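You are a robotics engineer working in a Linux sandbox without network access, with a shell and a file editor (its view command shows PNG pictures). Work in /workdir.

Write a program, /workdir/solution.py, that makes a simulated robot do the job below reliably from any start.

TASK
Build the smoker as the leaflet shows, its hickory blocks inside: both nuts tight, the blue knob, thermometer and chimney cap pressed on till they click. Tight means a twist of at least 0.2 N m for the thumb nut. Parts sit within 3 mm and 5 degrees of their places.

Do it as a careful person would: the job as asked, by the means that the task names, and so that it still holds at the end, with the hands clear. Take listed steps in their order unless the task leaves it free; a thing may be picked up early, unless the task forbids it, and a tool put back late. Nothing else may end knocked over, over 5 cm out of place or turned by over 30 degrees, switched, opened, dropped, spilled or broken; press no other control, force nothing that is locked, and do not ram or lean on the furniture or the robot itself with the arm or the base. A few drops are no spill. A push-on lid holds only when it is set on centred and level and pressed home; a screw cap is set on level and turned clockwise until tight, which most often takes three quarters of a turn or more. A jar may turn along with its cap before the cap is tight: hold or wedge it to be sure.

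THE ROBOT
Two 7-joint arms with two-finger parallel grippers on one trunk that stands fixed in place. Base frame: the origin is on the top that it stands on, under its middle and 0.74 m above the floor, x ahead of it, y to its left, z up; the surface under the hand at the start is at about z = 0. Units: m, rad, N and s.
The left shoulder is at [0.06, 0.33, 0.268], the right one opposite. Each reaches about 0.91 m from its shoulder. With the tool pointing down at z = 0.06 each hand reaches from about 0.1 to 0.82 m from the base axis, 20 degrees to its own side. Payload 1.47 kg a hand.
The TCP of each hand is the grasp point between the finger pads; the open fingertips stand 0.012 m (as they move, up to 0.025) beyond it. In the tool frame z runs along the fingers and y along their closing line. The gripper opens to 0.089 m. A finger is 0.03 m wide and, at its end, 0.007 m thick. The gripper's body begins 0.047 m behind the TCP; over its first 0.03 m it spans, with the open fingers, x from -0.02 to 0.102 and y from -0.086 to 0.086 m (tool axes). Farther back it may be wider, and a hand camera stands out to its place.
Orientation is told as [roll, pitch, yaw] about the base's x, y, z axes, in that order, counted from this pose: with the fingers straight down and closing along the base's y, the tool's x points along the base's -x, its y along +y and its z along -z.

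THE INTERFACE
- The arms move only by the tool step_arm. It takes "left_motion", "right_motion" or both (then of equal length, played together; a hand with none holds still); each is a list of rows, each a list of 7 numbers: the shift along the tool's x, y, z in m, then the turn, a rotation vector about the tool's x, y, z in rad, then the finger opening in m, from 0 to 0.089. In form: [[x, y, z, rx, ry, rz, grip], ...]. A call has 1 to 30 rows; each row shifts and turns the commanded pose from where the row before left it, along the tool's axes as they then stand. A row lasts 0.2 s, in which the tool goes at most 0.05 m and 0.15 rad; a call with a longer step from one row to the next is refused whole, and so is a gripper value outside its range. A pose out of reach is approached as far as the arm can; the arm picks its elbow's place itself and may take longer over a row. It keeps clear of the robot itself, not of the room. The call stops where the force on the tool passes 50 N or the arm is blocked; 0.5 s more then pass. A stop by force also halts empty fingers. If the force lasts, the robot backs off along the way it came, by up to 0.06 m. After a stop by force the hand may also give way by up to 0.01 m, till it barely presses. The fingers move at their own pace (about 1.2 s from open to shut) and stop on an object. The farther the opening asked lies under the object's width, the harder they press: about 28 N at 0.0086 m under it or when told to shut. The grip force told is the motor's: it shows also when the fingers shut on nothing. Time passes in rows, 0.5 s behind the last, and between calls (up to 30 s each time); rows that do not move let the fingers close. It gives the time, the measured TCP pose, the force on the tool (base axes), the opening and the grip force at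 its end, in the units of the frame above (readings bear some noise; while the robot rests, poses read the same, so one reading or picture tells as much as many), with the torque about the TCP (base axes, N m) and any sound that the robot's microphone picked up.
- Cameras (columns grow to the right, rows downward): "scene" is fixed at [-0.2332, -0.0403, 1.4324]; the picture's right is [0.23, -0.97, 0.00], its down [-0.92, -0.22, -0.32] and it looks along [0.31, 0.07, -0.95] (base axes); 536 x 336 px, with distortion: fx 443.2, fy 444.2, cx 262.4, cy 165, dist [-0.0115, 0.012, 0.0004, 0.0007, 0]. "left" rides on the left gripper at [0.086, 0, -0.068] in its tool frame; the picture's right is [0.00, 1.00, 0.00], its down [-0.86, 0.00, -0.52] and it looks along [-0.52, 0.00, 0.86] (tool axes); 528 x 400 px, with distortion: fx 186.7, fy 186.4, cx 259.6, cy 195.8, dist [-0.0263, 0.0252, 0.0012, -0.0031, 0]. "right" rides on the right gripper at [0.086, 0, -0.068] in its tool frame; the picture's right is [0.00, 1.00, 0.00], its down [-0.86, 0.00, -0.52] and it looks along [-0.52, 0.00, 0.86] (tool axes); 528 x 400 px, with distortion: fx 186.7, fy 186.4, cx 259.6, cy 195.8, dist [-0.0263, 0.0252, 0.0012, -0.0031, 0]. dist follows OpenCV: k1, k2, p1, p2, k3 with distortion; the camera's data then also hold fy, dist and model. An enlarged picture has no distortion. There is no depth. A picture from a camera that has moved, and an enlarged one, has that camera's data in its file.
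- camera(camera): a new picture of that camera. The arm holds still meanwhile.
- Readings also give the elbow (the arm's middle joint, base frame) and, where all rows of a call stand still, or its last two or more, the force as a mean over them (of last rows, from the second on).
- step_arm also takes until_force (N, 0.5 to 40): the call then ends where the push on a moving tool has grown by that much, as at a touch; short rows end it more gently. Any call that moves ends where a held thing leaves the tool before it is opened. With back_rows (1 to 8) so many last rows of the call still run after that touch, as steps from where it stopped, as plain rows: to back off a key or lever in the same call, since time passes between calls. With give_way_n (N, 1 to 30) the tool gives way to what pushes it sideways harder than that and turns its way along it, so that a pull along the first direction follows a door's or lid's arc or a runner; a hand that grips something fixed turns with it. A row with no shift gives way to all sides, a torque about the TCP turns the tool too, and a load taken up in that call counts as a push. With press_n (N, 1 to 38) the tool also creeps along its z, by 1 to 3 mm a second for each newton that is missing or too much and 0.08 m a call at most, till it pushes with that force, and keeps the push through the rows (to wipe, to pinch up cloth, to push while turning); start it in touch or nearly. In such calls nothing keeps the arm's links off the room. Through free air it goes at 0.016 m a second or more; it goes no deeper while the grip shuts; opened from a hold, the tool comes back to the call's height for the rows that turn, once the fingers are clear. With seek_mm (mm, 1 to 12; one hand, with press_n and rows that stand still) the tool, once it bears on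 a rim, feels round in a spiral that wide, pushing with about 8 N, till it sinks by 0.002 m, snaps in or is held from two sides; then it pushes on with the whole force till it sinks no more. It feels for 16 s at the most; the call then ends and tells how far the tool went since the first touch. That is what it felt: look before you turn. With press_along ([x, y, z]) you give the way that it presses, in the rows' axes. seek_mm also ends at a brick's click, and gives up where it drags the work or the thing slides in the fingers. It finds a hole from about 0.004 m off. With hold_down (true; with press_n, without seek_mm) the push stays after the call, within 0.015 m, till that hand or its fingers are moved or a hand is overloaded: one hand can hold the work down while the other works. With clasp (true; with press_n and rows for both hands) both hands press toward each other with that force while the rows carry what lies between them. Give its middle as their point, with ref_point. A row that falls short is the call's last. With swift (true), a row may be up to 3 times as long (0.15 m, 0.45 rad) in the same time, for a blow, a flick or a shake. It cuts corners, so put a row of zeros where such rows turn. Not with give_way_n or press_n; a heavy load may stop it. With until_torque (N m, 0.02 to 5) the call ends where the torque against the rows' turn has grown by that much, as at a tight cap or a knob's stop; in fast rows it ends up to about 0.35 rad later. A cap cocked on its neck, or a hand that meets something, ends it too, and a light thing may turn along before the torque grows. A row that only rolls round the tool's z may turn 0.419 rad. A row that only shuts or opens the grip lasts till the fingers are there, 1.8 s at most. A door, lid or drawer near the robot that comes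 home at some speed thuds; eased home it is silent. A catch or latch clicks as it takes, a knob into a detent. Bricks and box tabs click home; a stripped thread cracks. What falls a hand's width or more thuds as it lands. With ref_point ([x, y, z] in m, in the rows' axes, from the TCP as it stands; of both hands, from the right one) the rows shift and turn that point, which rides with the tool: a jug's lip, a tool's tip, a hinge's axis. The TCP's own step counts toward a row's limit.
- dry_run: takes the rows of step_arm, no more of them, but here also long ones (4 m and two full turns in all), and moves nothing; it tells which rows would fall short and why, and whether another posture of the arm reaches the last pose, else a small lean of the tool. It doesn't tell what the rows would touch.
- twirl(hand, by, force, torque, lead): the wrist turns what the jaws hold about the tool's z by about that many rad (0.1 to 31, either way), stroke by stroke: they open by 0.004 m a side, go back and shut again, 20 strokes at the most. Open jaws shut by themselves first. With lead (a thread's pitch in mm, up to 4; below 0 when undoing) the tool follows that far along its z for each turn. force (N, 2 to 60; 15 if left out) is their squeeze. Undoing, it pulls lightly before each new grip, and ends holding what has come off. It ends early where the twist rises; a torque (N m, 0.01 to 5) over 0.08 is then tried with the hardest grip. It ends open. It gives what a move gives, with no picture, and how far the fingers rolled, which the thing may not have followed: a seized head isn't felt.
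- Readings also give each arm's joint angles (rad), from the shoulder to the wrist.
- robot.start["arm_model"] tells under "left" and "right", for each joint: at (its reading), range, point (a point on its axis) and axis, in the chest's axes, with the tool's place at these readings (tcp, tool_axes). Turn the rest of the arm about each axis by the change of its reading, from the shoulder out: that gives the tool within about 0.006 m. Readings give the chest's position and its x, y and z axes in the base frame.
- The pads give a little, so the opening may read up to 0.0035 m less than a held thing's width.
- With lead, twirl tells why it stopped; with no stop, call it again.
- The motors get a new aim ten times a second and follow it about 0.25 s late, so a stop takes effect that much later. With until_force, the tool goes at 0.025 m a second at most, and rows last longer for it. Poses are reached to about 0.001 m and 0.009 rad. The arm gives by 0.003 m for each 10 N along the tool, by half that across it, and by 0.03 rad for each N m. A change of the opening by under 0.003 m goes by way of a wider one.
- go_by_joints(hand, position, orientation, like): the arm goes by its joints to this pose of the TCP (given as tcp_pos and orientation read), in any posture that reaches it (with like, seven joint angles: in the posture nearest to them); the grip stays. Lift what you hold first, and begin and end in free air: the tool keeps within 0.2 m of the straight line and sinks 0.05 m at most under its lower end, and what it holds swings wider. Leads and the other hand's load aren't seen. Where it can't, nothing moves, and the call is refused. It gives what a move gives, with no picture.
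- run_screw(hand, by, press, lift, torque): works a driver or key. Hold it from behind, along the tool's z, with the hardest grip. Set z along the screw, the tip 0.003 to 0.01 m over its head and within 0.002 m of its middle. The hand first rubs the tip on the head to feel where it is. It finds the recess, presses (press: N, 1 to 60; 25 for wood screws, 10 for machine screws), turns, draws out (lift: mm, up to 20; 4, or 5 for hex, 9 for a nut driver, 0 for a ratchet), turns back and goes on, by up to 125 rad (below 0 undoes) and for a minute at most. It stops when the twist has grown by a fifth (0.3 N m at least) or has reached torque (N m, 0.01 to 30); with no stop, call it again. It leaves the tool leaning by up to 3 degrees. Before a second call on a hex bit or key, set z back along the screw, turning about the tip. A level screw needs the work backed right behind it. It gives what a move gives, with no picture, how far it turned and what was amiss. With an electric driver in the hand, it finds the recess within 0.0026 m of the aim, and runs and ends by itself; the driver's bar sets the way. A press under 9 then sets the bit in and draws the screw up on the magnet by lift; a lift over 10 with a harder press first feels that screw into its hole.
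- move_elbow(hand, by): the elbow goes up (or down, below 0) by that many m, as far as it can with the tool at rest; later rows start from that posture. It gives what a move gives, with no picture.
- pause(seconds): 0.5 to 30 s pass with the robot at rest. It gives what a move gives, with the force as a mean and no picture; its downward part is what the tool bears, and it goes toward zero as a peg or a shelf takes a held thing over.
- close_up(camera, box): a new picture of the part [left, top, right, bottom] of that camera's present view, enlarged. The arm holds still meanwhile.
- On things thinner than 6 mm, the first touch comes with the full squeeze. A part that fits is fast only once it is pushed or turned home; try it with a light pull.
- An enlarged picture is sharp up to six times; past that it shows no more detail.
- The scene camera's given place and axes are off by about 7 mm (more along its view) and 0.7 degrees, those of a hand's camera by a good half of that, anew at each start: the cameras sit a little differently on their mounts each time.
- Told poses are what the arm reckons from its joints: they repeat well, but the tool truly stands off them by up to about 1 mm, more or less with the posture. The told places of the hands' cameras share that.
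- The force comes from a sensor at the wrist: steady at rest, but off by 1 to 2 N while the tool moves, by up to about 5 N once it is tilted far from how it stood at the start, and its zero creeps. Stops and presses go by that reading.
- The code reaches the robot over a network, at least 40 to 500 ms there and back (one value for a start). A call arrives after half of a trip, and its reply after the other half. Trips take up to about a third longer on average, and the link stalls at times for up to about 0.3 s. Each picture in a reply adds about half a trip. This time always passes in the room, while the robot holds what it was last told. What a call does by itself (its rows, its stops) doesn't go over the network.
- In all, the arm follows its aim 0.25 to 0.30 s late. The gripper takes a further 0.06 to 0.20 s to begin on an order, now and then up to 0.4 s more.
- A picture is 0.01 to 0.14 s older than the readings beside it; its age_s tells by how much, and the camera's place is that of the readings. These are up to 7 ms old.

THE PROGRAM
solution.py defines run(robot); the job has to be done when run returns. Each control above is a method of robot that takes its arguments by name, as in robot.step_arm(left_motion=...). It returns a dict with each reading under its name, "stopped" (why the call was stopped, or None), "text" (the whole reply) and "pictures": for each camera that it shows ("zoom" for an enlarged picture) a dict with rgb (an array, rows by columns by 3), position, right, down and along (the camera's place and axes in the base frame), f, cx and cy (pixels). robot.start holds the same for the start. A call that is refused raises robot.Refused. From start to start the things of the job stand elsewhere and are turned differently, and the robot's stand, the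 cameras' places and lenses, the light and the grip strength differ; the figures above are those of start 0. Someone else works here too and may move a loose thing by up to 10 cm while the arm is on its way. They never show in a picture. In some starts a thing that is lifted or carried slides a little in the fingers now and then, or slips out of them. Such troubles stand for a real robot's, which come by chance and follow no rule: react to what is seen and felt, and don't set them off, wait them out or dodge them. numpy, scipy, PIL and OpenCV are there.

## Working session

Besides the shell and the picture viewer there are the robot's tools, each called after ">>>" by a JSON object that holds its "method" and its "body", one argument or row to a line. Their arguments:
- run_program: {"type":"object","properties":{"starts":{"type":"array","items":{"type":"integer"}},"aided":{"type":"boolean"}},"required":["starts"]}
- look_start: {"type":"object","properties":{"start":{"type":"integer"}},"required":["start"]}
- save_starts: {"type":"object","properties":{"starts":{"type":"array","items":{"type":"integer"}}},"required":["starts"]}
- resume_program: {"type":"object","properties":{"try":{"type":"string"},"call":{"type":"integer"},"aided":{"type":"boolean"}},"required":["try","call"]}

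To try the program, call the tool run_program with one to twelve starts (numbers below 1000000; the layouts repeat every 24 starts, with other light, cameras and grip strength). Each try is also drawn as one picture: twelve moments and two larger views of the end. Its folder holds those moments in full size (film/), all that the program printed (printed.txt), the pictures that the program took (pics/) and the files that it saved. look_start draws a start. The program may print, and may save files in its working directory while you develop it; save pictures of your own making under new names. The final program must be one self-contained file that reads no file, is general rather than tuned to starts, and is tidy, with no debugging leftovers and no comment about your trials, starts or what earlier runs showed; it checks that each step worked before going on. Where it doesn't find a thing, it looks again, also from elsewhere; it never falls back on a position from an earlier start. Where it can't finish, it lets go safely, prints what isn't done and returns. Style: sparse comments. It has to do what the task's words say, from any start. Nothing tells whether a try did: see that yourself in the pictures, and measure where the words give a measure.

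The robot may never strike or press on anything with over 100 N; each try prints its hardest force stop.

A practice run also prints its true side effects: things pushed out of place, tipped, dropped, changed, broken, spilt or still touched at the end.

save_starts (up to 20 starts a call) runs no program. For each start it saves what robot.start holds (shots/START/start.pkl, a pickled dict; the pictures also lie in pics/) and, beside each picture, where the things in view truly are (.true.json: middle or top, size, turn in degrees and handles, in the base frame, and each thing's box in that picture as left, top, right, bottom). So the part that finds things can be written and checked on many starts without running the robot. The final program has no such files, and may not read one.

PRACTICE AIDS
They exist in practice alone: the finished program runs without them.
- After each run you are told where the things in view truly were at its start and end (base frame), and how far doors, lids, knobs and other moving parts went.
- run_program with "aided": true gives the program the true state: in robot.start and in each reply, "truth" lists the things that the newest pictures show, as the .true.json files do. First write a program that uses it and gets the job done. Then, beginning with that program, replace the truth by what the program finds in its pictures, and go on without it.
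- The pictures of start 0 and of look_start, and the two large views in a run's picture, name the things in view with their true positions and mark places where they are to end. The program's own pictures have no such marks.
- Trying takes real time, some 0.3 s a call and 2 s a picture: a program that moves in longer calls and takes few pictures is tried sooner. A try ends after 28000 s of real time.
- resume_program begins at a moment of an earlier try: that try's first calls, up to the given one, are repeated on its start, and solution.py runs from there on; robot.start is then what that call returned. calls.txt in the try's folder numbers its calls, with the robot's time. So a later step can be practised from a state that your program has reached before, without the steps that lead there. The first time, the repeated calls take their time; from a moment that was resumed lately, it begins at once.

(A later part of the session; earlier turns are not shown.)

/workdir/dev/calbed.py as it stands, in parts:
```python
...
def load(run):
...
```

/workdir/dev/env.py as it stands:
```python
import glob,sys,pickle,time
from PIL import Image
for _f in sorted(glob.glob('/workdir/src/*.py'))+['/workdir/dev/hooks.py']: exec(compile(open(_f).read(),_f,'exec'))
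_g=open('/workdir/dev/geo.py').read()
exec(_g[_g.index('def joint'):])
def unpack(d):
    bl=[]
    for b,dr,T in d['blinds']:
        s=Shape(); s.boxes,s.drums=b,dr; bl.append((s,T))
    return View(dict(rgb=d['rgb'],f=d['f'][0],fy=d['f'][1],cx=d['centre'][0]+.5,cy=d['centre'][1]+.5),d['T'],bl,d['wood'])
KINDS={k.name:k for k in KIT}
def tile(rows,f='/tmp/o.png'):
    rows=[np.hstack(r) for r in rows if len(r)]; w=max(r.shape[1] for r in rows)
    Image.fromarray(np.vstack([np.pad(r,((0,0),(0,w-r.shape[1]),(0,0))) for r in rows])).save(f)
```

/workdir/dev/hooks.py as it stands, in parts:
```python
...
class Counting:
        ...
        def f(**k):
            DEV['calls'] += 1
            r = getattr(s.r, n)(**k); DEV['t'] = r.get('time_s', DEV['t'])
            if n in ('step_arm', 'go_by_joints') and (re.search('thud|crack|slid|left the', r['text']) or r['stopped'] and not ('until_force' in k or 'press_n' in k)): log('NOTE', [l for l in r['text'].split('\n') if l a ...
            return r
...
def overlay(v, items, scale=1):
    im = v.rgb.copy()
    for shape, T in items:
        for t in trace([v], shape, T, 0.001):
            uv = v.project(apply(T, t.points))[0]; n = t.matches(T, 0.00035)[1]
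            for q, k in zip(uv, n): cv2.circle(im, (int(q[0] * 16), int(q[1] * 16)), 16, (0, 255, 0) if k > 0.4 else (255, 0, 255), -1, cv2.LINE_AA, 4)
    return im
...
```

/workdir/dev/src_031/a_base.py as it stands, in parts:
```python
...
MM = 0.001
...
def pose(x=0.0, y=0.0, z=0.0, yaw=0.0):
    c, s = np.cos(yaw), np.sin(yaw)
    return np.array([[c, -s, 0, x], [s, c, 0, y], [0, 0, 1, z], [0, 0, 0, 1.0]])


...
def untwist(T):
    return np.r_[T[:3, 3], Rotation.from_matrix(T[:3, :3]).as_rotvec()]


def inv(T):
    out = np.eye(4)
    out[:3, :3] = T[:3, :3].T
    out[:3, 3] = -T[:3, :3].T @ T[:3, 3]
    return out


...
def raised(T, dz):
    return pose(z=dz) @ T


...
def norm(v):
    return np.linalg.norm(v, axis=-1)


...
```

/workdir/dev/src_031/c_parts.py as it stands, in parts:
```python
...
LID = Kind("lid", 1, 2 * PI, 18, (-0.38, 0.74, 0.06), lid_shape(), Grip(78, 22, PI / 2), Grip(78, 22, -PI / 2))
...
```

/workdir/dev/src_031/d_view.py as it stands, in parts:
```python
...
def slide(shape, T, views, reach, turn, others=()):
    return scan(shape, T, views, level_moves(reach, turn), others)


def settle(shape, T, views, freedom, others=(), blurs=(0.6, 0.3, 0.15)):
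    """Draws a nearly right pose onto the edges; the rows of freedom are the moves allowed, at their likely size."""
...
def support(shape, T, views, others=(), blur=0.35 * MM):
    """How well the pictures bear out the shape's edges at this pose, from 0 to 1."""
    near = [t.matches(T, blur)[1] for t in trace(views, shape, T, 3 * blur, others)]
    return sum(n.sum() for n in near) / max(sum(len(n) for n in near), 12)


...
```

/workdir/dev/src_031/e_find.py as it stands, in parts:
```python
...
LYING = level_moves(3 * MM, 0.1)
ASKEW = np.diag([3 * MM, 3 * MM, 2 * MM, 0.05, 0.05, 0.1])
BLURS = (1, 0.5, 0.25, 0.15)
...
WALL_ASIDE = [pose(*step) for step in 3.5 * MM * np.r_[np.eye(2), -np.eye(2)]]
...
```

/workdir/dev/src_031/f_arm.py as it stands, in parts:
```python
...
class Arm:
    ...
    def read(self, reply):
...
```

View /tmp/o.png

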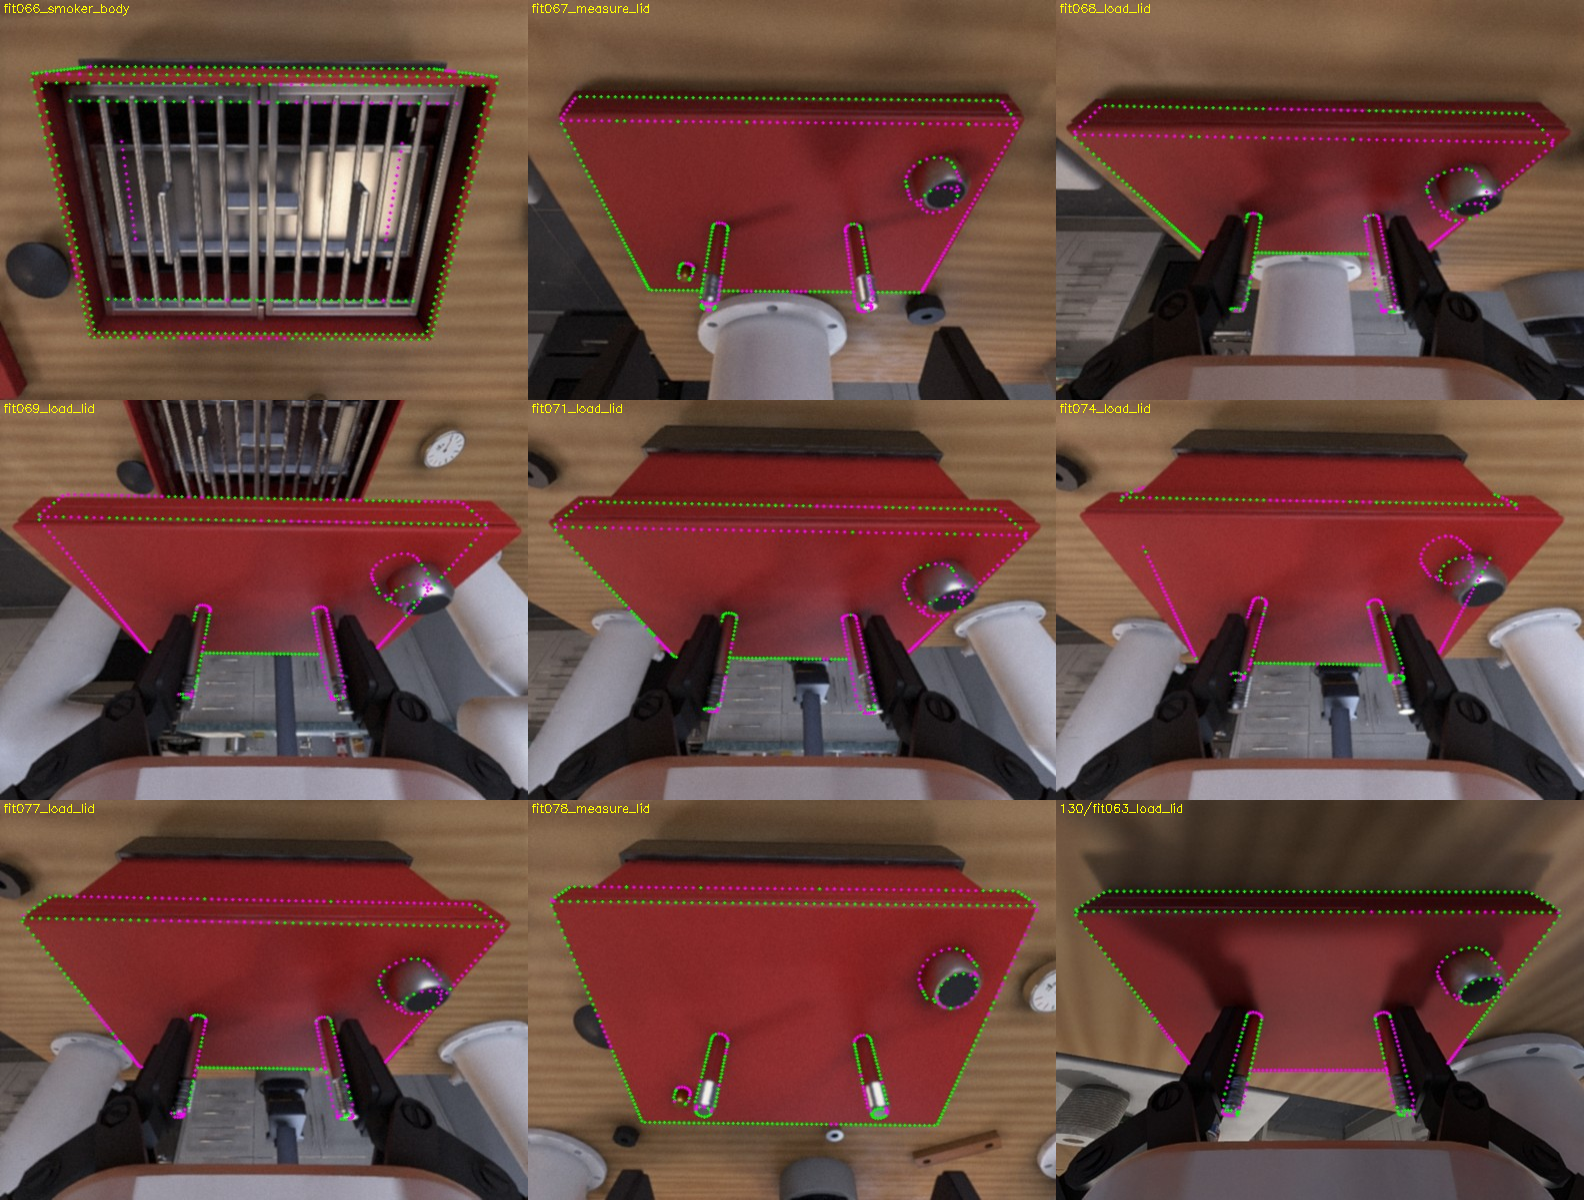

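```bash
cd /workdir && cat > /tmp/t3.py <<'E'
exec(open('/workdir/dev/env.py').read())
d=pickle.load(open('runs/031_start136/fit067_measure_lid.pkl','rb')); k=LID; shape=k.shape; views=[unpack(v) for v in d['views']]
def pr(n,T): print(n,(untwist(T)/MM).round(1),'%.2f'%support(shape,T,views), '%.2f'%support(shape,T,views,blur=0.7*MM))
pr('T0',d['T0']); pr('T',d['T'])
pr('slide',slide(shape,d['T0'],views,0.008,0.05))
true=pose(0.212,0.321,0,np.radians(-89))
pr('true',true); A=settle(shape,true,views,LYING,blurs=BLURS); pr('settled',A); B=settle(shape,true,views,ASKEW,blurs=(2,)+BLURS); pr('askew',B)
for z in (-3,-2,-1,0,1,2,3,4): 
    T=settle(shape,slide(shape,raised(true,z*MM),views,0.005,0.03),views,LYING,blurs=BLURS); pr(z,T)
tile([[overlay(views[0],[(shape,A)]),overlay(views[0],[(shape,B)])]])
E
python3 /tmp/t3.py; grep -h 'measure' runs/031_start136/log.txt | cut -c14-120 | sed 's/  */ /g'
```

```text
T0 [  208.4   322.7     0.      0.      0.  -1560. ] 0.30 0.50
T [  206.8   323.3     0.      0.      0.  -1562.8] 0.46 0.56
slide [  209.4   322.7     0.      0.      0.  -1560. ] 0.31 0.55
true [  212.    321.      0.      0.      0.  -1553.3] 0.19 0.37
settled [  209.9   322.      0.      0.      0.  -1561.8] 0.44 0.61
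askew [  210.1   322.3     1.4    -8.8    13.3 -1563.3] 0.71 0.82
-3 [  208.2   319.8    -3.      0.      0.  -1561.9] 0.43 0.54
-2 [  208.7   320.4    -2.      0.      0.  -1562. ] 0.42 0.54
-1 [  209.3   321.     -1.      0.      0.  -1561.8] 0.41 0.54
0 [  209.9   322.      0.      0.      0.  -1561.9] 0.44 0.61
1 [  210.4   322.2     1.      0.      0.  -1561.4] 0.55 0.72
2 [  211.    322.2     2.      0.      0.  -1561.9] 0.56 0.74
3 [  211.6   322.2     3.      0.      0.  -1560.1] 0.48 0.66
4 [  212.1   322.4     4.      0.      0.  -1558.9] 0.40 0.58
 fit003_measure_knob [-0.35 -0.05 0. 0. 0. 0. ] sup 0.74 col 0.007
 fit005_measure_knob [ 1.39 -0.66 0. 0. 0. 0. ] sup 0.674 col 0.015
 fit010_measure_wood_pan [ 0.4 0.2 0. 0. 0. -2.6] sup 0.787 col 0.054
 fit015_measure_wood_pan [-0.17 -0.01 0. 0. 0. -0.36] sup 0.823 col 0.002
 fit016_measure_block [1.71 0.63 0. 0. 0. 0.28] sup 0.637 col 0.007
 fit020_measure_block [ 0.5 0.1 0. 0. 0. -8.3] sup 0.682 col 0.017
 fit021_measure_block [ 1.8 -1. 0. 0. 0. 13.9] sup 0.669 col 0.018
 fit025_measure_block [ 0.6 0.3 0. 0. 0. -3.2] sup 0.74 col 0.018
 fit026_measure_block [ 0.9 -0.3 0. 0. 0. -3.7] sup 0.597 col 0.012
 fit030_measure_block [ 0.4 0.2 0. 0. 0. -8.3] sup 0.73 col 0.047
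] fit033_measure_block [ 1. -2.5 0. 0. 0. 0.7] sup 0.657 col 0.017
] fit037_measure_block [ 0.3 -0.1 0. 0. 0. -33.5] sup 0.671 col 0.028
] fit039_measure_body [ 0.1 -0.19 0. 0. 0. 0.61] sup 0.644 col 0.144
] fit044_measure_body [-0.05 0.3 0. 0. 0. -1.87] sup 0.627 col 0.241
] fit046_measure_drip_pan [0.5 3.1 0. 0. 0. 1. ] sup 0.739 col 0.028
] fit051_measure_drip_pan [0.3 0.08 0. 0. 0. 0.55] sup 0.69 col 0.001
] fit053_measure_grate [-1.9 0.3 0. 0. 0. 8.7] sup 0.589 col 0.014
] fit058_measure_grate [ 0.3 -0.8 0. 0. 0. 6.4] sup 0.712 col 0.0
] fit060_measure_grate [ 0.6 -0.7 0. 0. 0. -2.4] sup 0.651 col 0.005
] fit065_measure_grate [-0.1 2.1 0. 0. 0. 4.7] sup 0.777 col 0.0
] fit067_measure_lid [-0.6 -1.6 0. 0. 0. -2.8] sup 0.455 col 0.006
] fit078_measure_lid [ 1.2 0.2 0. 0. 0. 12.7] sup 0.577 col 0.001
] fit079_measure_spacer [ 0.87 -1.74 0. 0. 0. 0. ] sup 0.71 col 0.284
] fit083_measure_spacer [-0.28 -0.18 0. 0. 0. 0. ] sup 0.806 col 0.005
] fit084_measure_spacer [-1.54 -0.5 0. 0. 0. 0. ] sup 0.763 col 0.601
] fit088_measure_spacer [-0.4 0.15 0. 0. 0. 0. ] sup 0.791 col 0.002
] fit089_measure_bar [-1.5 0.1 0. 0. 0. -7.5] sup 0.763 col 0.012
] seek [ 1.5 -1.2 -0. -6.8 5.1 -19. ] [0.1 0.7 0.7] ['the left tool went since the first touch: [0.0
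] fit094_measure_bar [0.1 0.6 0. 0. 0. 7.9] sup 0.616 col 0.006
] fit095_measure_nut [1.3 2.9 0. 0. 0. 0. ] sup 0.784 col 0.025
0] fit099_measure_nut [-0.8 -0.07 0. 0. 0. 0. ] sup 0.779 col 0.027
2] fit102_measure_nut [-1.02 1.24 0. 0. 0. 0. ] sup 0.799 col 0.004
2] fit106_measure_thermometer [0.97 0. 0. 0. 0. 0. ] sup 0.798 col 0.015
8] seek [-1.5 0.9 1.6 7. 2. -5.1] [1.6 0.3 0.9] ['the left tool went since the first touch: [0.0006, 
8] fit110_measure_pipe [-0.06 1.11 0. 0. 0. 0. ] sup 0.746 col 0.041
3] fit114_measure_pipe [ 0.11 -0.04 0. 0. 0. 0. ] sup 0.77 col 0.019
6] fit115_measure_cap [1.4 2.5 0. 0. 0. 0. ] sup 0.894 col 0.008
```

View /tmp/o.png

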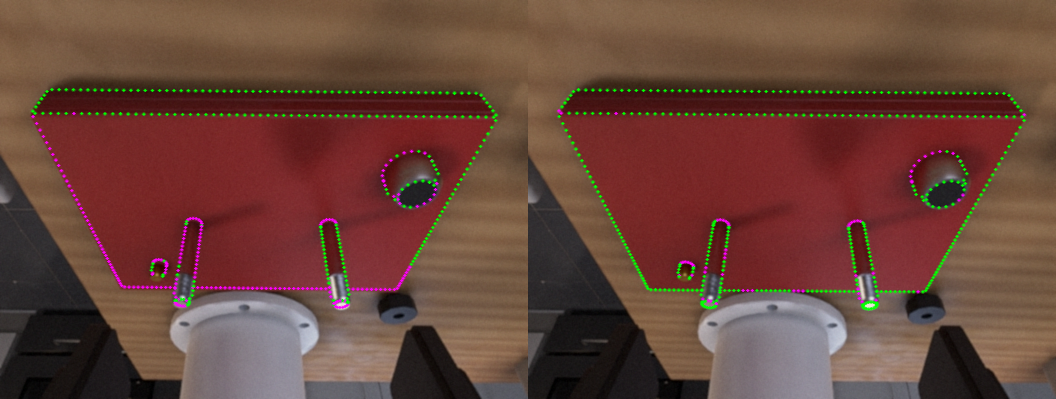

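```bash
cd /workdir && cat > /tmp/t3.py <<'E'
exec(open('/workdir/dev/env.py').read())
from multiprocessing import Pool
def one(f):
    d=pickle.load(open(f,'rb')); k=KINDS[d['kind']]; T0,T=d['T0'],d['T']; shape=k.shape
    if not k.large: return
    views=[unpack(v) for v in d['views']]
    S = slide(shape, T0, views, 0.008 if T0[2,3]<0.005 else 0.003, 0.05)
    starts = [T0, S] + [S @ aside for aside in WALL_ASIDE]
    key=lambda fit: support(shape, fit, views) - 8 * norm((fit- T0)[:3,3])
    L = max((settle(shape, start, views, LYING, blurs=BLURS) for start in starts), key=key)
    A = max((settle(shape, start, views, ASKEW, blurs=BLURS) for start in starts), key=key)
    return f[14:-4],support(shape,L,views),support(shape,A,views),untwist(inv(L)@A)/MM,T0[2,3]
fs=[f for f in sorted(glob.glob('/workdir/runs/0[23][0-9]*/fit*_measure_*.pkl')) if int(f.split('/')[3][:3]) in (26,30,31)]
R=[r for r in Pool(2).map(one,fs,8) if r]
for n,a,b,x,z in R:
    if b-a>0.07 or norm(x[:3])>2: print(n,'%.2f %.2f'%(a,b),x.round(1),'z%.0f'%(z/MM))
print(len(R))
E
OMP_NUM_THREADS=1 OPENBLAS_NUM_THREADS=1 python3 /tmp/t3.py | sed 's/  */ /g;s/_measure//'
```

```text
026_start102/fit038_body 0.78 0.86 [-0. -0.2 0.1 -3.9 1.3 -0.4] z0
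026_start79/fit034_body 0.75 0.87 [ 0.1 0. 0.5 -2. -0.2 -0. ] z0
026_start79/fit039_body 0.71 0.89 [ 0.1 0. 0.6 -2.9 0.2 0. ] z40
026_start83/fit057_grate 0.76 0.80 [ 0. -2. 0.8 9.3 3.5 0.4] z90
026_start85/fit011_wood_pan 0.78 0.87 [ 0.1 -0. 0.2 -1.5 -9.3 0. ] z14
026_start85/fit034_body 0.68 0.80 [-0.1 -0.4 0.1 -6.6 2.4 -0.8] z0
026_start85/fit039_body 0.60 0.84 [ 0.1 -0.3 0.4 -7.4 2.8 -1.8] z40
026_start85/fit062_lid 0.75 0.83 [-0.1 -0.1 0.1 -6.1 4.2 -0.8] z0
026_start85/fit068_lid 0.54 0.75 [-0.2 0. 1. 0.8 9.9 -0.4] z0
026_start85/fit073_lid 0.67 0.79 [-0.1 -0.1 0.4 -0.7 8.2 2.4] z104
026_start87/fit011_wood_pan 0.70 0.78 [-0. -0.4 0.8 16. 1.8 1.6] z14
026_start87/fit035_body 0.63 0.73 [ 0.1 -0.2 0.3 -7.2 -0.5 1.6] z0
026_start87/fit044_body 0.53 0.65 [-0.1 0.4 0.9 -3.4 1.2 3.1] z40
026_start87/fit046_drip_pan 0.67 0.75 [-0.2 -0. 1.1 0.1 2.8 -0.3] z0
026_start87/fit051_drip_pan 0.67 0.75 [ 0.2 0. 1.8 5.7 -15.8 -0. ] z58
026_start87/fit064_grate 0.71 0.79 [ 0. -1.2 1.1 8.3 1.8 0. ] z0
026_start88/fit047_grate 0.57 0.62 [-2.6 0.4 -1.9 23.8 56.7 3.2] z0
026_start88/fit066_lid 0.58 0.71 [ 0.1 -0.3 -0.8 -1.6 0.4 -1.4] z104
026_start98/fit037_body 0.69 0.77 [-0.1 -0.3 0.1 -5.6 2.9 -0.7] z0
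026_start98/fit073_lid 0.55 0.66 [ 0. -0.2 -0.6 0.4 0. -0.4] z104
030_start121/fit038_body 0.66 0.85 [ 0.5 0.1 0.8 -2.8 -4.8 1.4] z40
030_start121/fit066_lid 0.58 0.71 [ 0. -0.3 -0.8 -2.1 -0.4 0.2] z104
030_start123/fit039_body 0.71 0.84 [-0.1 0.5 0.3 8. 2.2 0.3] z0
030_start124/fit039_body 0.69 0.80 [-0. -0.2 0.1 -4.6 2.9 -0.7] z0
030_start126/fit036_body 0.65 0.73 [-0.2 -0.3 -0. -4.2 5.4 -1.5] z0
030_start126/fit069_grate 0.35 0.43 [ 0.1 -8.9 4.8 20.1 -5.6 3. ] z90
030_start133/fit034_body 0.54 0.81 [-0.1 -0.3 0.5 -7.2 3.6 -1.6] z0
030_start133/fit039_body 0.76 0.83 [-0. -0.4 -0. -5.2 1.1 -0.6] z40
030_start135/fit011_wood_pan 0.73 0.82 [ 0.3 0.1 -0.2 8.5 -14.2 -0.4] z14
030_start135/fit046_drip_pan 0.67 0.72 [ -2.2 0.2 0.9 20.6 -24.1 -1.5] z58
030_start137/fit036_body 0.58 0.72 [-0.3 0.3 0.9 0.1 4.8 -0.6] z0
030_start137/fit064_lid 0.69 0.76 [-0. 0.2 0.4 7.2 2. 0.1] z0
030_start137/fit069_lid 0.53 0.64 [ 0. -0. -0.5 4.9 1.3 -0.2] z104
030_start138/fit037_body 0.66 0.75 [-0.3 0.2 0.1 3.3 5.8 1.4] z0
030_start138/fit070_lid 0.57 0.71 [ 0.1 -0.2 -0.7 0.7 -2.1 0.2] z104
030_start141/fit034_body 0.65 0.77 [-0.2 0.1 0.3 2.9 5.2 1.4] z0
030_start141/fit040_body 0.55 0.73 [-0.3 -0. 0.5 2.8 5.3 0.1] z40
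030_start141/fit054_grate 0.75 0.77 [-0.1 -2.1 1.1 7.4 1.2 -1.5] z90
030_start141/fit061_grate 0.76 0.81 [-0. -3.1 1. 13.7 -0.3 -0.1] z90
030_start143/fit033_body 0.55 0.67 [ 0.5 0.8 1.1 7.4 -7.5 3. ] z0
030_start143/fit038_body 0.60 0.72 [0.2 0.7 0.7 6.9 1.7 0.2] z40
030_start143/fit061_lid 0.64 0.72 [ 0. -0.4 -0.5 -4.6 -2.5 2.1] z0
030_start143/fit066_lid 0.51 0.65 [ 0.3 -0.5 -1. -1.8 -2. 0.7] z104
031_start120/fit046_drip_pan 0.69 0.78 [ 0.2 0.2 0.9 10.2 -15.3 0.9] z58
031_start120/fit067_lid 0.51 0.68 [-0.1 -0.2 -0.8 1.2 1.1 0.2] z104
031_start125/fit068_grate 0.76 0.83 [ 0. 0.4 -1.1 19.5 -10.8 0.5] z1
031_start127/fit046_body 0.73 0.81 [ 0.2 0.2 0.4 1.3 1.4 -0.8] z40
031_start127/fit069_lid 0.71 0.78 [ 0. 0. -0.3 -3.4 0.3 0.2] z0
031_start127/fit079_lid 0.60 0.68 [ 0. -0. -0.4 2.4 0.5 -0.4] z104
031_start128/fit038_body 0.69 0.81 [ 0.3 0. 0.5 -1.6 1.1 -0.7] z40
031_start129/fit038_body 0.61 0.75 [ 0.6 -0.1 0.6 0.7 1.2 0.8] z40
031_start129/fit061_lid 0.61 0.70 [ 0.2 -0.2 -0.5 -13.3 -7.6 -0.4] z0
031_start129/fit066_lid 0.57 0.67 [ 0. -0.1 -0.5 -0.4 -0.4 0. ] z104
031_start130/fit033_body 0.70 0.80 [-0.3 0.1 -0.5 -1. -0.2 -0.1] z0
031_start130/fit067_lid 0.59 0.69 [-0.1 -0.3 -0.6 -1.8 3.4 -1.5] z104
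031_start131/fit076_lid 0.61 0.71 [ 0. -0.1 -0.5 2.7 -0. 0.1] z104
031_start132/fit067_lid 0.59 0.68 [ 0. -0.2 -0.5 0.9 1.5 -0.8] z104
031_start134/fit033_body 0.60 0.79 [ 0. -0. 0.5 -4.8 2.1 -1. ] z0
031_start134/fit038_body 0.58 0.75 [-0. 0. 0.5 -1. 5.9 -2.4] z40
031_start134/fit040_drip_pan 0.65 0.73 [-0.2 0.1 1.4 5.5 11.8 -2.7] z0
031_start134/fit045_drip_pan 0.65 0.74 [-2.7 0.2 1.7 10.8 -6.1 -2.6] z58
031_start134/fit066_lid 0.54 0.63 [-0. -0. -0.4 2. 3.5 -0.3] z104
031_start136/fit039_body 0.64 0.85 [-0.1 -0.1 0.4 -4.5 3.8 -1.2] z0
031_start136/fit044_body 0.63 0.80 [ 0.1 0.1 0.7 -1.5 0.6 -0.2] z40
031_start136/fit065_grate 0.78 0.79 [ 0. -3.4 0.9 25.7 -6.5 0.1] z90
031_start136/fit067_lid 0.46 0.71 [ 1. 3.2 1.4 -14.1 2.9 -0.5] z0
031_start139/fit036_body 0.65 0.77 [-0.3 0.6 -0.3 9.1 4.9 1.5] z0
360
```

```bash
cd /workdir && wc -l src/*.py && cat dev/build.sh && grep -n "def measure" -A75 src/h_job.py
```

```text
  100 src/a_base.py
  138 src/b_shape.py
  164 src/c_parts.py
  197 src/d_view.py
  166 src/e_find.py
  227 src/f_arm.py
  243 src/g_table.py
  586 src/h_job.py
 1821 total
#!/bin/bash
# build.sh [final]
cd /workdir
if [ "$1" = final ]; then cat src/*.py | grep -v '#D$' > solution.py; else cat src/*.py dev/hooks.py > solution.py; fi
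python3 -c "import ast;ast.parse(open('solution.py').read())" && wc -l solution.py
276:    def measure(self, arm, thing, reach):
277-        """The part's pose in a new picture, and how well the picture bears it out."""
278-        shape, others = thing.shape, self.table.solids(thing)
279-        views = [arm.view_of(apply(thing.T, shape.points), self.table.fixtures + others, reach + 4 * MM)]
280-        T = slide(shape, thing.T, views, reach, 0.05)
281-        starts = [thing.T, T] + [T @ aside for aside in WALL_ASIDE if thing.kind.large]
282-        T = max((settle(shape, start, views, LYING, blurs=BLURS) for start in starts),
283-                key=lambda fit: support(shape, fit, views) - 8 * apart(fit, thing.T))
284-        log_fit("measure", thing, T, views)  #D
285-        return T, support(shape, T, views), views
286-
287:    def measure_smoker(self, arm, base, earlier=()):
288-        """Finds the smoker as a whole, and then this part of it, in a new picture and in earlier ones that agree."""
289-        firebox = self.table.smoker[0]
290-        whole = self.table.whole(firebox)
291-        blinds = self.table.fixtures + [(thing.shape, thing.T) for thing in self.table.loose]
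292-        view = arm.view_of(apply(base.T, base.shape.points), blinds, max(0.085 - base.kind.radius, 0.01))
293-        fits = []
294-        for views, reach in (([*earlier, view], 0), ([view], 25 * MM)):
295-            T = slide(whole, firebox.T, views, reach, 0.15) if reach else firebox.T
296-            move = settle(whole, slide(whole, T, views, 8 * MM, 0.05), views, LYING, blurs=(1, 0.5)) @ inv(firebox.T)
297-            others = [(part.shape, move @ part.T) for part in self.table.smoker if part is not base]
298-            T = slide(base.shape, move @ base.T, views, 3.5 * MM, 0.015, others)
299-            T = settle(base.shape, T, views, LYING, others, (0.5, 0.25, 0.15))
300-            fits.append((support(base.shape, T, [view], others) - 2 * reach, T, move))
301-            if fits[0][0] > 0.55:
302-                break
303-        borne, T, move = max(fits, key=lambda fit: fit[0])
304-        log_fit("smoker", base, T, views, borne, untwist(T)[[0, 1, 5]] / MM)  #D
305-        if borne < 0.4:
306-            raise SmokerMoved("the smoker is not where it was")
307-        self.table.move_smoker(move)
308-        base.T = T
309-        return view
310-
311-    def inspect(self, carry, base):
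312-        """Looks at the smoker with the empty hand, for a large part will hide much of it."""
313-        arm, tool = carry.arm, at_height(carry.target @ carry.tool, base.T[2, 3] + base.shape.top() + 0.11)
314-        centred = pose(*base.T[:2, 3], tool[2, 3], yaw_of(tool @ DOWN)) @ pose(0.025) @ DOWN
315-        self.travel(arm, tool if arm.chain.solve(raised(centred, 0.02)) is None else centred)
316-        arm.fingers(WIDEST)
317-        return self.measure_smoker(arm, base)
318-
319:    def measure_load(self, arm, blocked=False):
320-        """Finds how the part sits in the fingers, and later whether it has slid or swung in them."""
321-        thing, shape = arm.load, arm.load.shape
322-        points = apply(arm.load_pose(), shape.points)
323-        views = [arm.view_of(np.vstack([points, points - [0, 0, 8 * MM]]), self.table.solids(thing))]
324-        thing.T = T = arm.load_pose()
325-        if sum(len(traces.points) for traces in trace(views, shape, T, MM)) < 20:
326-            return
327-        if arm.evidence is None:
328-            across = np.vstack([np.c_[MM * arm.T[:3, :2].T, np.zeros((2, 3))], LYING[2] / 2])
329-            T = fit = settle(shape, T, views, across, blurs=BLURS)
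330-            arm.evidence = evidence(shape, T, views)
331-        else:
332-            fit = slipped(thing, arm.T @ pose(z=0.012), views)
333-            slid, still = evidence(shape, fit, views), evidence(shape, T, views)
334-            moved = norm(apply(fit, shape.points) - apply(T, shape.points)).max()
335-            margin = 1.2 if blocked and thing.kind.large else 1.65
336-            if moved > 2.2 * MM and slid > max(margin * still, 0.4 * arm.evidence):
337-                log("SLID", untwist(inv(T) @ fit) / MM, arm.evidence, still, slid)  #D
338-                T = fit
339-        log_fit("load", thing, fit, views, "y", (inv(arm.T) @ T)[1, 3] / MM)  #D
340-        if support(shape, fit, views) < (0.33 if thing.kind.large else 0.5):
341-            raise Trouble(f"the {thing.kind.name} does not sit right in the fingers")
342-        thing.T, arm.hold = T, inv(arm.T) @ T
343-
344-    # ---- handling the parts
345-
346-    def pick(self, carry, thing):
347-        arm, thing.T = carry.arm, carry.source
348-        arm.setbacks.append(thing.T @ carry.tool)
349-        if not self.reaches(arm, backed(thing.T @ carry.tool, 0.07)):
350-            raise OutOfReach(f"the {arm.side} hand did not get to the {thing.kind.name}")
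351-        arm.fingers(carry.widen(self.table, thing, thing.T))
352-        T, borne, views = self.measure(arm, thing, 8 * MM)
353-        turned = (inv(T) @ right_way_round(thing.kind, T, views))[0, 0] < 0
354-        if turned or borne - 0.1 * min(off_colour(thing.kind, T, views), 3) < 0.42:
355-            raise Trouble(f"the {thing.kind.name} is not where it was")
356-        thing.T = carry.source = T
357-        near, tool = backed(T @ carry.tool, 0.045), T @ carry.tool
358-        if not arm.can_glide(near, tool):
359-            raise OutOfReach(f"the {arm.side} hand cannot take the {thing.kind.name} this way")
360-        self.went(arm, arm.glide(near))
361-        self.went(arm, arm.glide(tool, until_force=8))
362-        arm.fingers(0)
363-        log("gripped", arm.width / MM, arm.force)  #D
364-        if not arm.holds():
365-            raise Trouble(f"the fingers missed the {thing.kind.name}")
366-        arm.load, arm.hold, arm.evidence = thing, inv(arm.T) @ T, None
367-        self.measure_load(arm)
368-        arm.setbacks.pop()
369-        self.rise(arm, self.way_up(arm, arm.aim, arm.aim[2, 3] + 0.03), 0.015)
370-        drop_hook(self, arm)  #D
371-
372-    def hover(self, arm, goal):
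373-        """Brings the load over its goal so that the camera sees both."""
374-        back = 0.04 * (arm.load.kind is LID)
375-        self.travel(arm, self.over(arm, goal) @ pose(-1.5 * back, 0, -back))
376-        self.measure_load(arm)
377-
378-    def lower(self, arm, goal, force=5, beyond=5 * MM, pace=2.5 * MM):
379-        """Lowers the load till it bears; gives its height over the goal."""
380-        arm.glide(raised(goal @ inv(arm.hold), -beyond), pace, until_force=force)
381-        log("touch", force, untwist(inv(goal) @ arm.load_pose()) / MM, arm.force, said(arm))  #D
382-        self.went(arm)
383-        return arm.load_pose()[2, 3] - goal[2, 3]
384-
385-    def insert(self, arm, goal, step):
386-        """Lowers the load into its seat, feeling for the way in if it bears on a rim; tells whether it is in."""
387-        seat, last = goal, np.inf
388-        for _ in range(3):
389-            blocked = self.lower(arm, goal) > step.caught
390-            if blocked or step.kind.large:
391-                self.measure_load(arm, blocked)
392-            T = arm.load_pose()
393-            if "snap" in arm.heard or step.holds(T, seat):
394-                return True
```

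```bash
cd /workdir && cat src/a_base.py src/d_view.py
```

```text
"""Builds the tabletop smoker of the leaflet with two arms and their hand cameras."""
from copy import copy
from functools import lru_cache
from itertools import product

import cv2
import numpy as np
from scipy import fft, ndimage
from scipy.optimize import least_squares
from scipy.spatial.transform import Rotation

MM = 0.001
PI = np.pi
PIXEL_SHIFT = 0.5
DARK = 25
WIDEST = 0.089
DOWN = np.diag([-1.0, 1, -1, 1])
UPRIGHT = np.eye(4)


class Trouble(Exception):
    """A step did not come off."""


class SmokerMoved(Trouble):
    """The smoker is not where it was last seen."""


class OutOfReach(Trouble):
    """A hand did not get to a part, which it has not touched."""


# ---------------------------------------------------------------- poses

def pose(x=0.0, y=0.0, z=0.0, yaw=0.0):
    c, s = np.cos(yaw), np.sin(yaw)
    return np.array([[c, -s, 0, x], [s, c, 0, y], [0, 0, 1, z], [0, 0, 0, 1.0]])


def twist(v):
    """The pose of a shift v[:3] and a rotation vector v[3:6]."""
    T = pose(*v[:3])
    T[:3, :3] = cv2.Rodrigues(np.array(v[3:6], float))[0]
    return T


def untwist(T):
    return np.r_[T[:3, 3], Rotation.from_matrix(T[:3, :3]).as_rotvec()]


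def inv(T):
    out = np.eye(4)
    out[:3, :3] = T[:3, :3].T
    out[:3, 3] = -T[:3, :3].T @ T[:3, 3]
    return out


def apply(T, points):
    return np.asarray(points) @ T[:3, :3].T + T[:3, 3]


def raised(T, dz):
    return pose(z=dz) @ T


def at_height(T, z):
    return raised(T, z - T[2, 3])


def levelled(T, z):
    return pose(*T[:2, 3], z, yaw_of(T))


def backed(T, distance):
    return T @ pose(z=-distance)


def yaw_of(T):
    return np.arctan2(T[1, 0], T[0, 0])


def tilt_of(T):
    return np.arccos(np.clip(T[2, 2], -1, 1))


def wrap(angle, period=2 * PI):
    return (angle + period / 2) % period - period / 2


def cheapest(options):
    return min(options, key=lambda option: option[0])


def norm(v):
    return np.linalg.norm(v, axis=-1)


def apart(A, B):
    return norm(A[:2, 3] - B[:2, 3])


# ---------------------------------------------------------------- fitting shapes to pictures

class View:
    """A picture without distortion, its camera's pose, and the things (shape, pose) that hide parts of it."""

    def __init__(self, picture, T, blinds=(), wood=None):
        self.f = np.array([picture["f"], picture.get("fy", picture["f"])])
        self.centre = np.array([picture["cx"], picture["cy"]]) - PIXEL_SHIFT
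        self.T, self.blinds, self.wood = T, list(blinds), wood
        self.rgb = np.ascontiguousarray(picture["rgb"], np.uint8)
        self.size = np.array(self.rgb.shape[1::-1])
        # Brightness, redness and yellowness, on a log scale so that exposure drops out of differences.
        mix = np.float32([[0.33, 0.34, 0.33], [1.2, -1.2, 0], [0.5, 0.5, -1]])
        self.tone = cv2.GaussianBlur(np.log(self.rgb + np.float32(DARK)) @ mix.T, (0, 0), 0.6)

    def project(self, points):
        q = apply(inv(self.T), points)
        depth = np.maximum(q[..., 2], 1e-3)
        return q[..., :2] / depth[..., None] * self.f + self.centre, depth

    def shows(self, points, others=()):
        uv, _ = self.project(points)
        seen = ((uv > 2) & (uv < self.size - 3)).all(1)
        for shape, T in [*self.blinds, *others]:
            back = inv(T)
            seen[seen] = ~shape.hides(apply(back, points[seen]), apply(back, self.T[:3, 3]))
        return seen

    def unexplained(self, solids):
        """A picture that is 0 along the edges of these solids and 1 elsewhere."""
        mask = np.ones(self.rgb.shape[:2], np.float32)
        for shape, T in solids:
            points, tangents = shape.edges_from(apply(inv(T), self.T[:3, 3]))
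            ends = [self.project(apply(T, points + side * shape.spacing * MM * tangents))[0] for side in (-0.5, 0.5)]
            cv2.polylines(mask, np.int32(np.rint(np.stack(ends, 1)))[self.shows(apply(T, points))], False, 0, 3)
        return mask

    def tones(self, uv):
        return cv2.remap(self.tone, uv.astype(np.float32), None, cv2.INTER_LINEAR, borderMode=cv2.BORDER_REPLICATE)

    def wooden(self, points):
        """Which points have the hue of the table, which fades in the shade."""
        tones = self.tones(self.project(points)[0])
        fading = (1 - DARK / np.exp(tones[..., :1])) / (1 - DARK / np.exp(self.wood[0]))
        return norm(tones[..., 1:] - self.wood[1:] * fading) < 0.17


class Traces:
    """For each visible edge point of a shape, the picture's edges that cross its normal nearby."""

    def __init__(self, view, shape, T, reach, others=()):
        points, tangents = shape.edges_from(apply(inv(T), view.T[:3, 3]))
        uv, depth = view.project(apply(T, points))
        along = (view.project(apply(T, points + tangents * 1e-4))[0] - uv) / 1e-4
        scale = view.f[0] / depth
        keep = view.shows(apply(T, points), others) & (norm(along) > 0.25 * scale)
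        self.view, self.points, self.scale = view, points[keep], scale[keep]
        if not keep.any():
            return
        uv, along = uv[keep], along[keep] / norm(along[keep])[:, None]
        self.normals = along[:, ::-1] * [1, -1]
        zoom = np.median(self.scale)
        steps = np.arange(-int(reach * zoom) - 5, int(reach * zoom) + 6)
        lines = uv[:, None] + steps[:, None] * self.normals[:, None]
        spread = np.clip(0.3 * MM * zoom, 0.6, 1.5)
        profile = sum(view.tones(lines + k * spread * along[:, None]) for k in range(-2, 3)) / 5
        blur = np.clip(0.15 * MM * zoom, 0.6, 1.4)
        slope = norm(ndimage.gaussian_filter1d(profile, blur, axis=1, order=1)) * np.hypot(blur, 0.8)
        left, mid, right = slope[:, :-2], slope[:, 1:-1], slope[:, 2:]
        peaks = np.where((mid > left) & (mid >= right), mid, 0)
        places = steps[1:-1] + np.clip((right - left) / np.maximum(2 * (2 * mid - left - right), 1e-6), -0.5, 0.5)
        best = np.argsort(-peaks, axis=1)[:, :10]
        strength = np.take_along_axis(peaks, best, 1)
        self.weights = strength ** 3 / (strength ** 3 + 0.016 ** 3) * (0.7 + 0.3 * strength / (strength + 0.06))
        self.places = np.take_along_axis(places, best, 1) + (uv * self.normals).sum(1)[:, None]

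    def expected(self, T):
        return (self.view.project(apply(T, self.points))[0] * self.normals).sum(1)

    def slopes(self, T):
        here = self.expected(T)
        return np.stack([(self.expected(T @ twist(step)) - here) / 1e-5 for step in np.eye(6) * 1e-5], 1)

    def matches(self, T, blur):
        """Each point's distance to its likely edge (px), that edge's support, and the tolerance used (px)."""
        sigma = np.maximum(blur * self.scale, 0.7)
        off = self.places - self.expected(T)[:, None]
        near = self.weights * np.exp(-0.5 * (off / sigma[:, None]) ** 2)
        return (near * off).sum(1) / (near.sum(1) + 1e-9), near.max(1), sigma

    def scores(self, T, moves, blur):
        """The support for each of many small moves of the shape."""
        shifts = np.rint(2 * self.slopes(T) @ moves.T).astype(int)
        span = abs(shifts).max()
        off = (self.places - self.expected(T)[:, None])[:, :, None] - np.arange(-span, span + 1) / 2
        sigma = np.maximum(blur * self.scale, 0.7)[:, None, None]
        table = (self.weights[:, :, None] * np.exp(-0.5 * (off / sigma) ** 2)).max(1)
        return np.take_along_axis(table, shifts + span, 1).sum(0)


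def trace(views, shape, T, reach, others=()):
    found = (Traces(view, shape, T, reach, others) for view in views)
    return [t for t in found if len(t.points)]


def own_moves(shape, T, moves):
    """Small moves (rows) along and about the base's axes, in a part's own; a round part's spin is left out."""
    return (np.reshape(moves, (-1, 3)) @ T[:3, :3]).reshape(-1, 6) * [1, 1, 1, 1, 1, not shape.round]


def scan(shape, T, views, spans, others=()):
    """The best pose on a grid of small moves; the rows of spans are the largest moves either way."""
    spans = own_moves(shape, T, spans)
    reaches = np.array([norm(span[:3] + np.cross(span[3:], shape.points)).max() for span in spans])
    step = max(reaches[0] / 8, 0.3 * MM)
    counts = 2 * np.minimum(np.ceil(reaches / step - 0.1), 8).astype(int) + 1
    moves = np.stack(np.meshgrid(*(np.linspace(-1, 1, n) for n in counts)), -1).reshape(-1, len(spans)) @ spans
    traces = trace(views, shape, T, 1.2 * reaches[0] + reaches[-1], others)
    if not traces:
        return T
    return T @ twist(moves[np.argmax(sum(t.scores(T, moves, 0.7 * step) for t in traces))])


def level_moves(reach, turn):
    return np.diag([reach, reach, 0, 0, 0, turn])[[0, 1, 5]]


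def slide(shape, T, views, reach, turn, others=()):
    return scan(shape, T, views, level_moves(reach, turn), others)


def settle(shape, T, views, freedom, others=(), blurs=(0.6, 0.3, 0.15)):
    """Draws a nearly right pose onto the edges; the rows of freedom are the moves allowed, at their likely size."""
    freedom, gone = own_moves(shape, T, freedom), np.zeros(len(freedom))
    for blur in np.array(blurs) * MM:
        traces = trace(views, shape, T, 4 * blur, others)
        for _ in range(6):
            H, g = np.eye(len(freedom)), -gone
            for t in traces:
                off, near, sigma = t.matches(T, blur)
                J, weight = t.slopes(T) @ freedom.T, near / (near + 0.15) / sigma ** 2
                H, g = H + J.T @ (J * weight[:, None]), g + J.T @ (weight * off)
            step = np.linalg.solve(H, g)
            T, gone = T @ twist(step @ freedom), gone + step
    return T


def evidence(shape, T, views, blur=0.35 * MM):
    """The spots of the pictures that show the shape's edges less those that do not; edges that coincide count once."""
    total = 0
    for t in trace(views, shape, T, 3 * blur):
        uv = t.view.project(apply(T, t.points))[0]
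        crowd = np.maximum(1 - norm(uv[:, None] - uv) / (shape.spacing * MM * t.scale[:, None]), 0).sum(1)
        total += ((t.matches(T, blur)[1] - 0.3) / crowd).sum()
    return total


def support(shape, T, views, others=(), blur=0.35 * MM):
    """How well the pictures bear out the shape's edges at this pose, from 0 to 1."""
    near = [t.matches(T, blur)[1] for t in trace(views, shape, T, 3 * blur, others)]
    return sum(n.sum() for n in near) / max(sum(len(n) for n in near), 12)


def borne_out(shape, T, views):
    """Each picture's support for a pose, given the play in the arm's reckoning from one picture to the next."""
    fits = [settle(shape, T, [view], level_moves(MM, 0.005), blurs=(1, 0.5, 0.25)) for view in views]
    return np.array([support(shape, fit, [view]) - (apart(fit, T) / 0.008) ** 2 for fit, view in zip(fits, views)])


def calibrate(shape, T, views, guess):
    """A camera's correction from its views all round a part on the table, the part's pose, and each view's support."""
    told, error = [view.T for view in views], np.r_[untwist(guess), 0, 0, 0]
    views = [copy(view) for view in views]

    def corrected(error):
        for view, pose_told in zip(views, told):
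            view.T = pose_told @ twist(error[:6])
        return T @ pose(*error[6:8], 0, error[8])

    for reach in (16 * MM, 5 * MM, 2 * MM):
        expected, sightings = corrected(error), []
        for view in views:
            seen = slide(shape, expected, [view], reach, 2.5 * reach)
            seen = settle(shape, seen, [view], reach * np.diag([1, 1, 0.5, 1, 1, 2]), blurs=(1.5, 0.7, 0.3, 0.15))
            points = shape.edges_from(apply(inv(seen), view.T[:3, 3]))[0]
            points = points[view.shows(apply(seen, points))][::8]
            sightings.append((view, points, view.project(apply(seen, points))[0]))

        def misfit(error):
            expected = corrected(error)
            off = [(view.project(apply(expected, points))[0] - uv).ravel() for view, points, uv in sightings]
            return np.concatenate([*off, error / 0.01])

        error = least_squares(misfit, error, loss="soft_l1", x_scale=0.01).x
    found = corrected(error)
    return twist(error[:6]), found, borne_out(shape, found, views)
```

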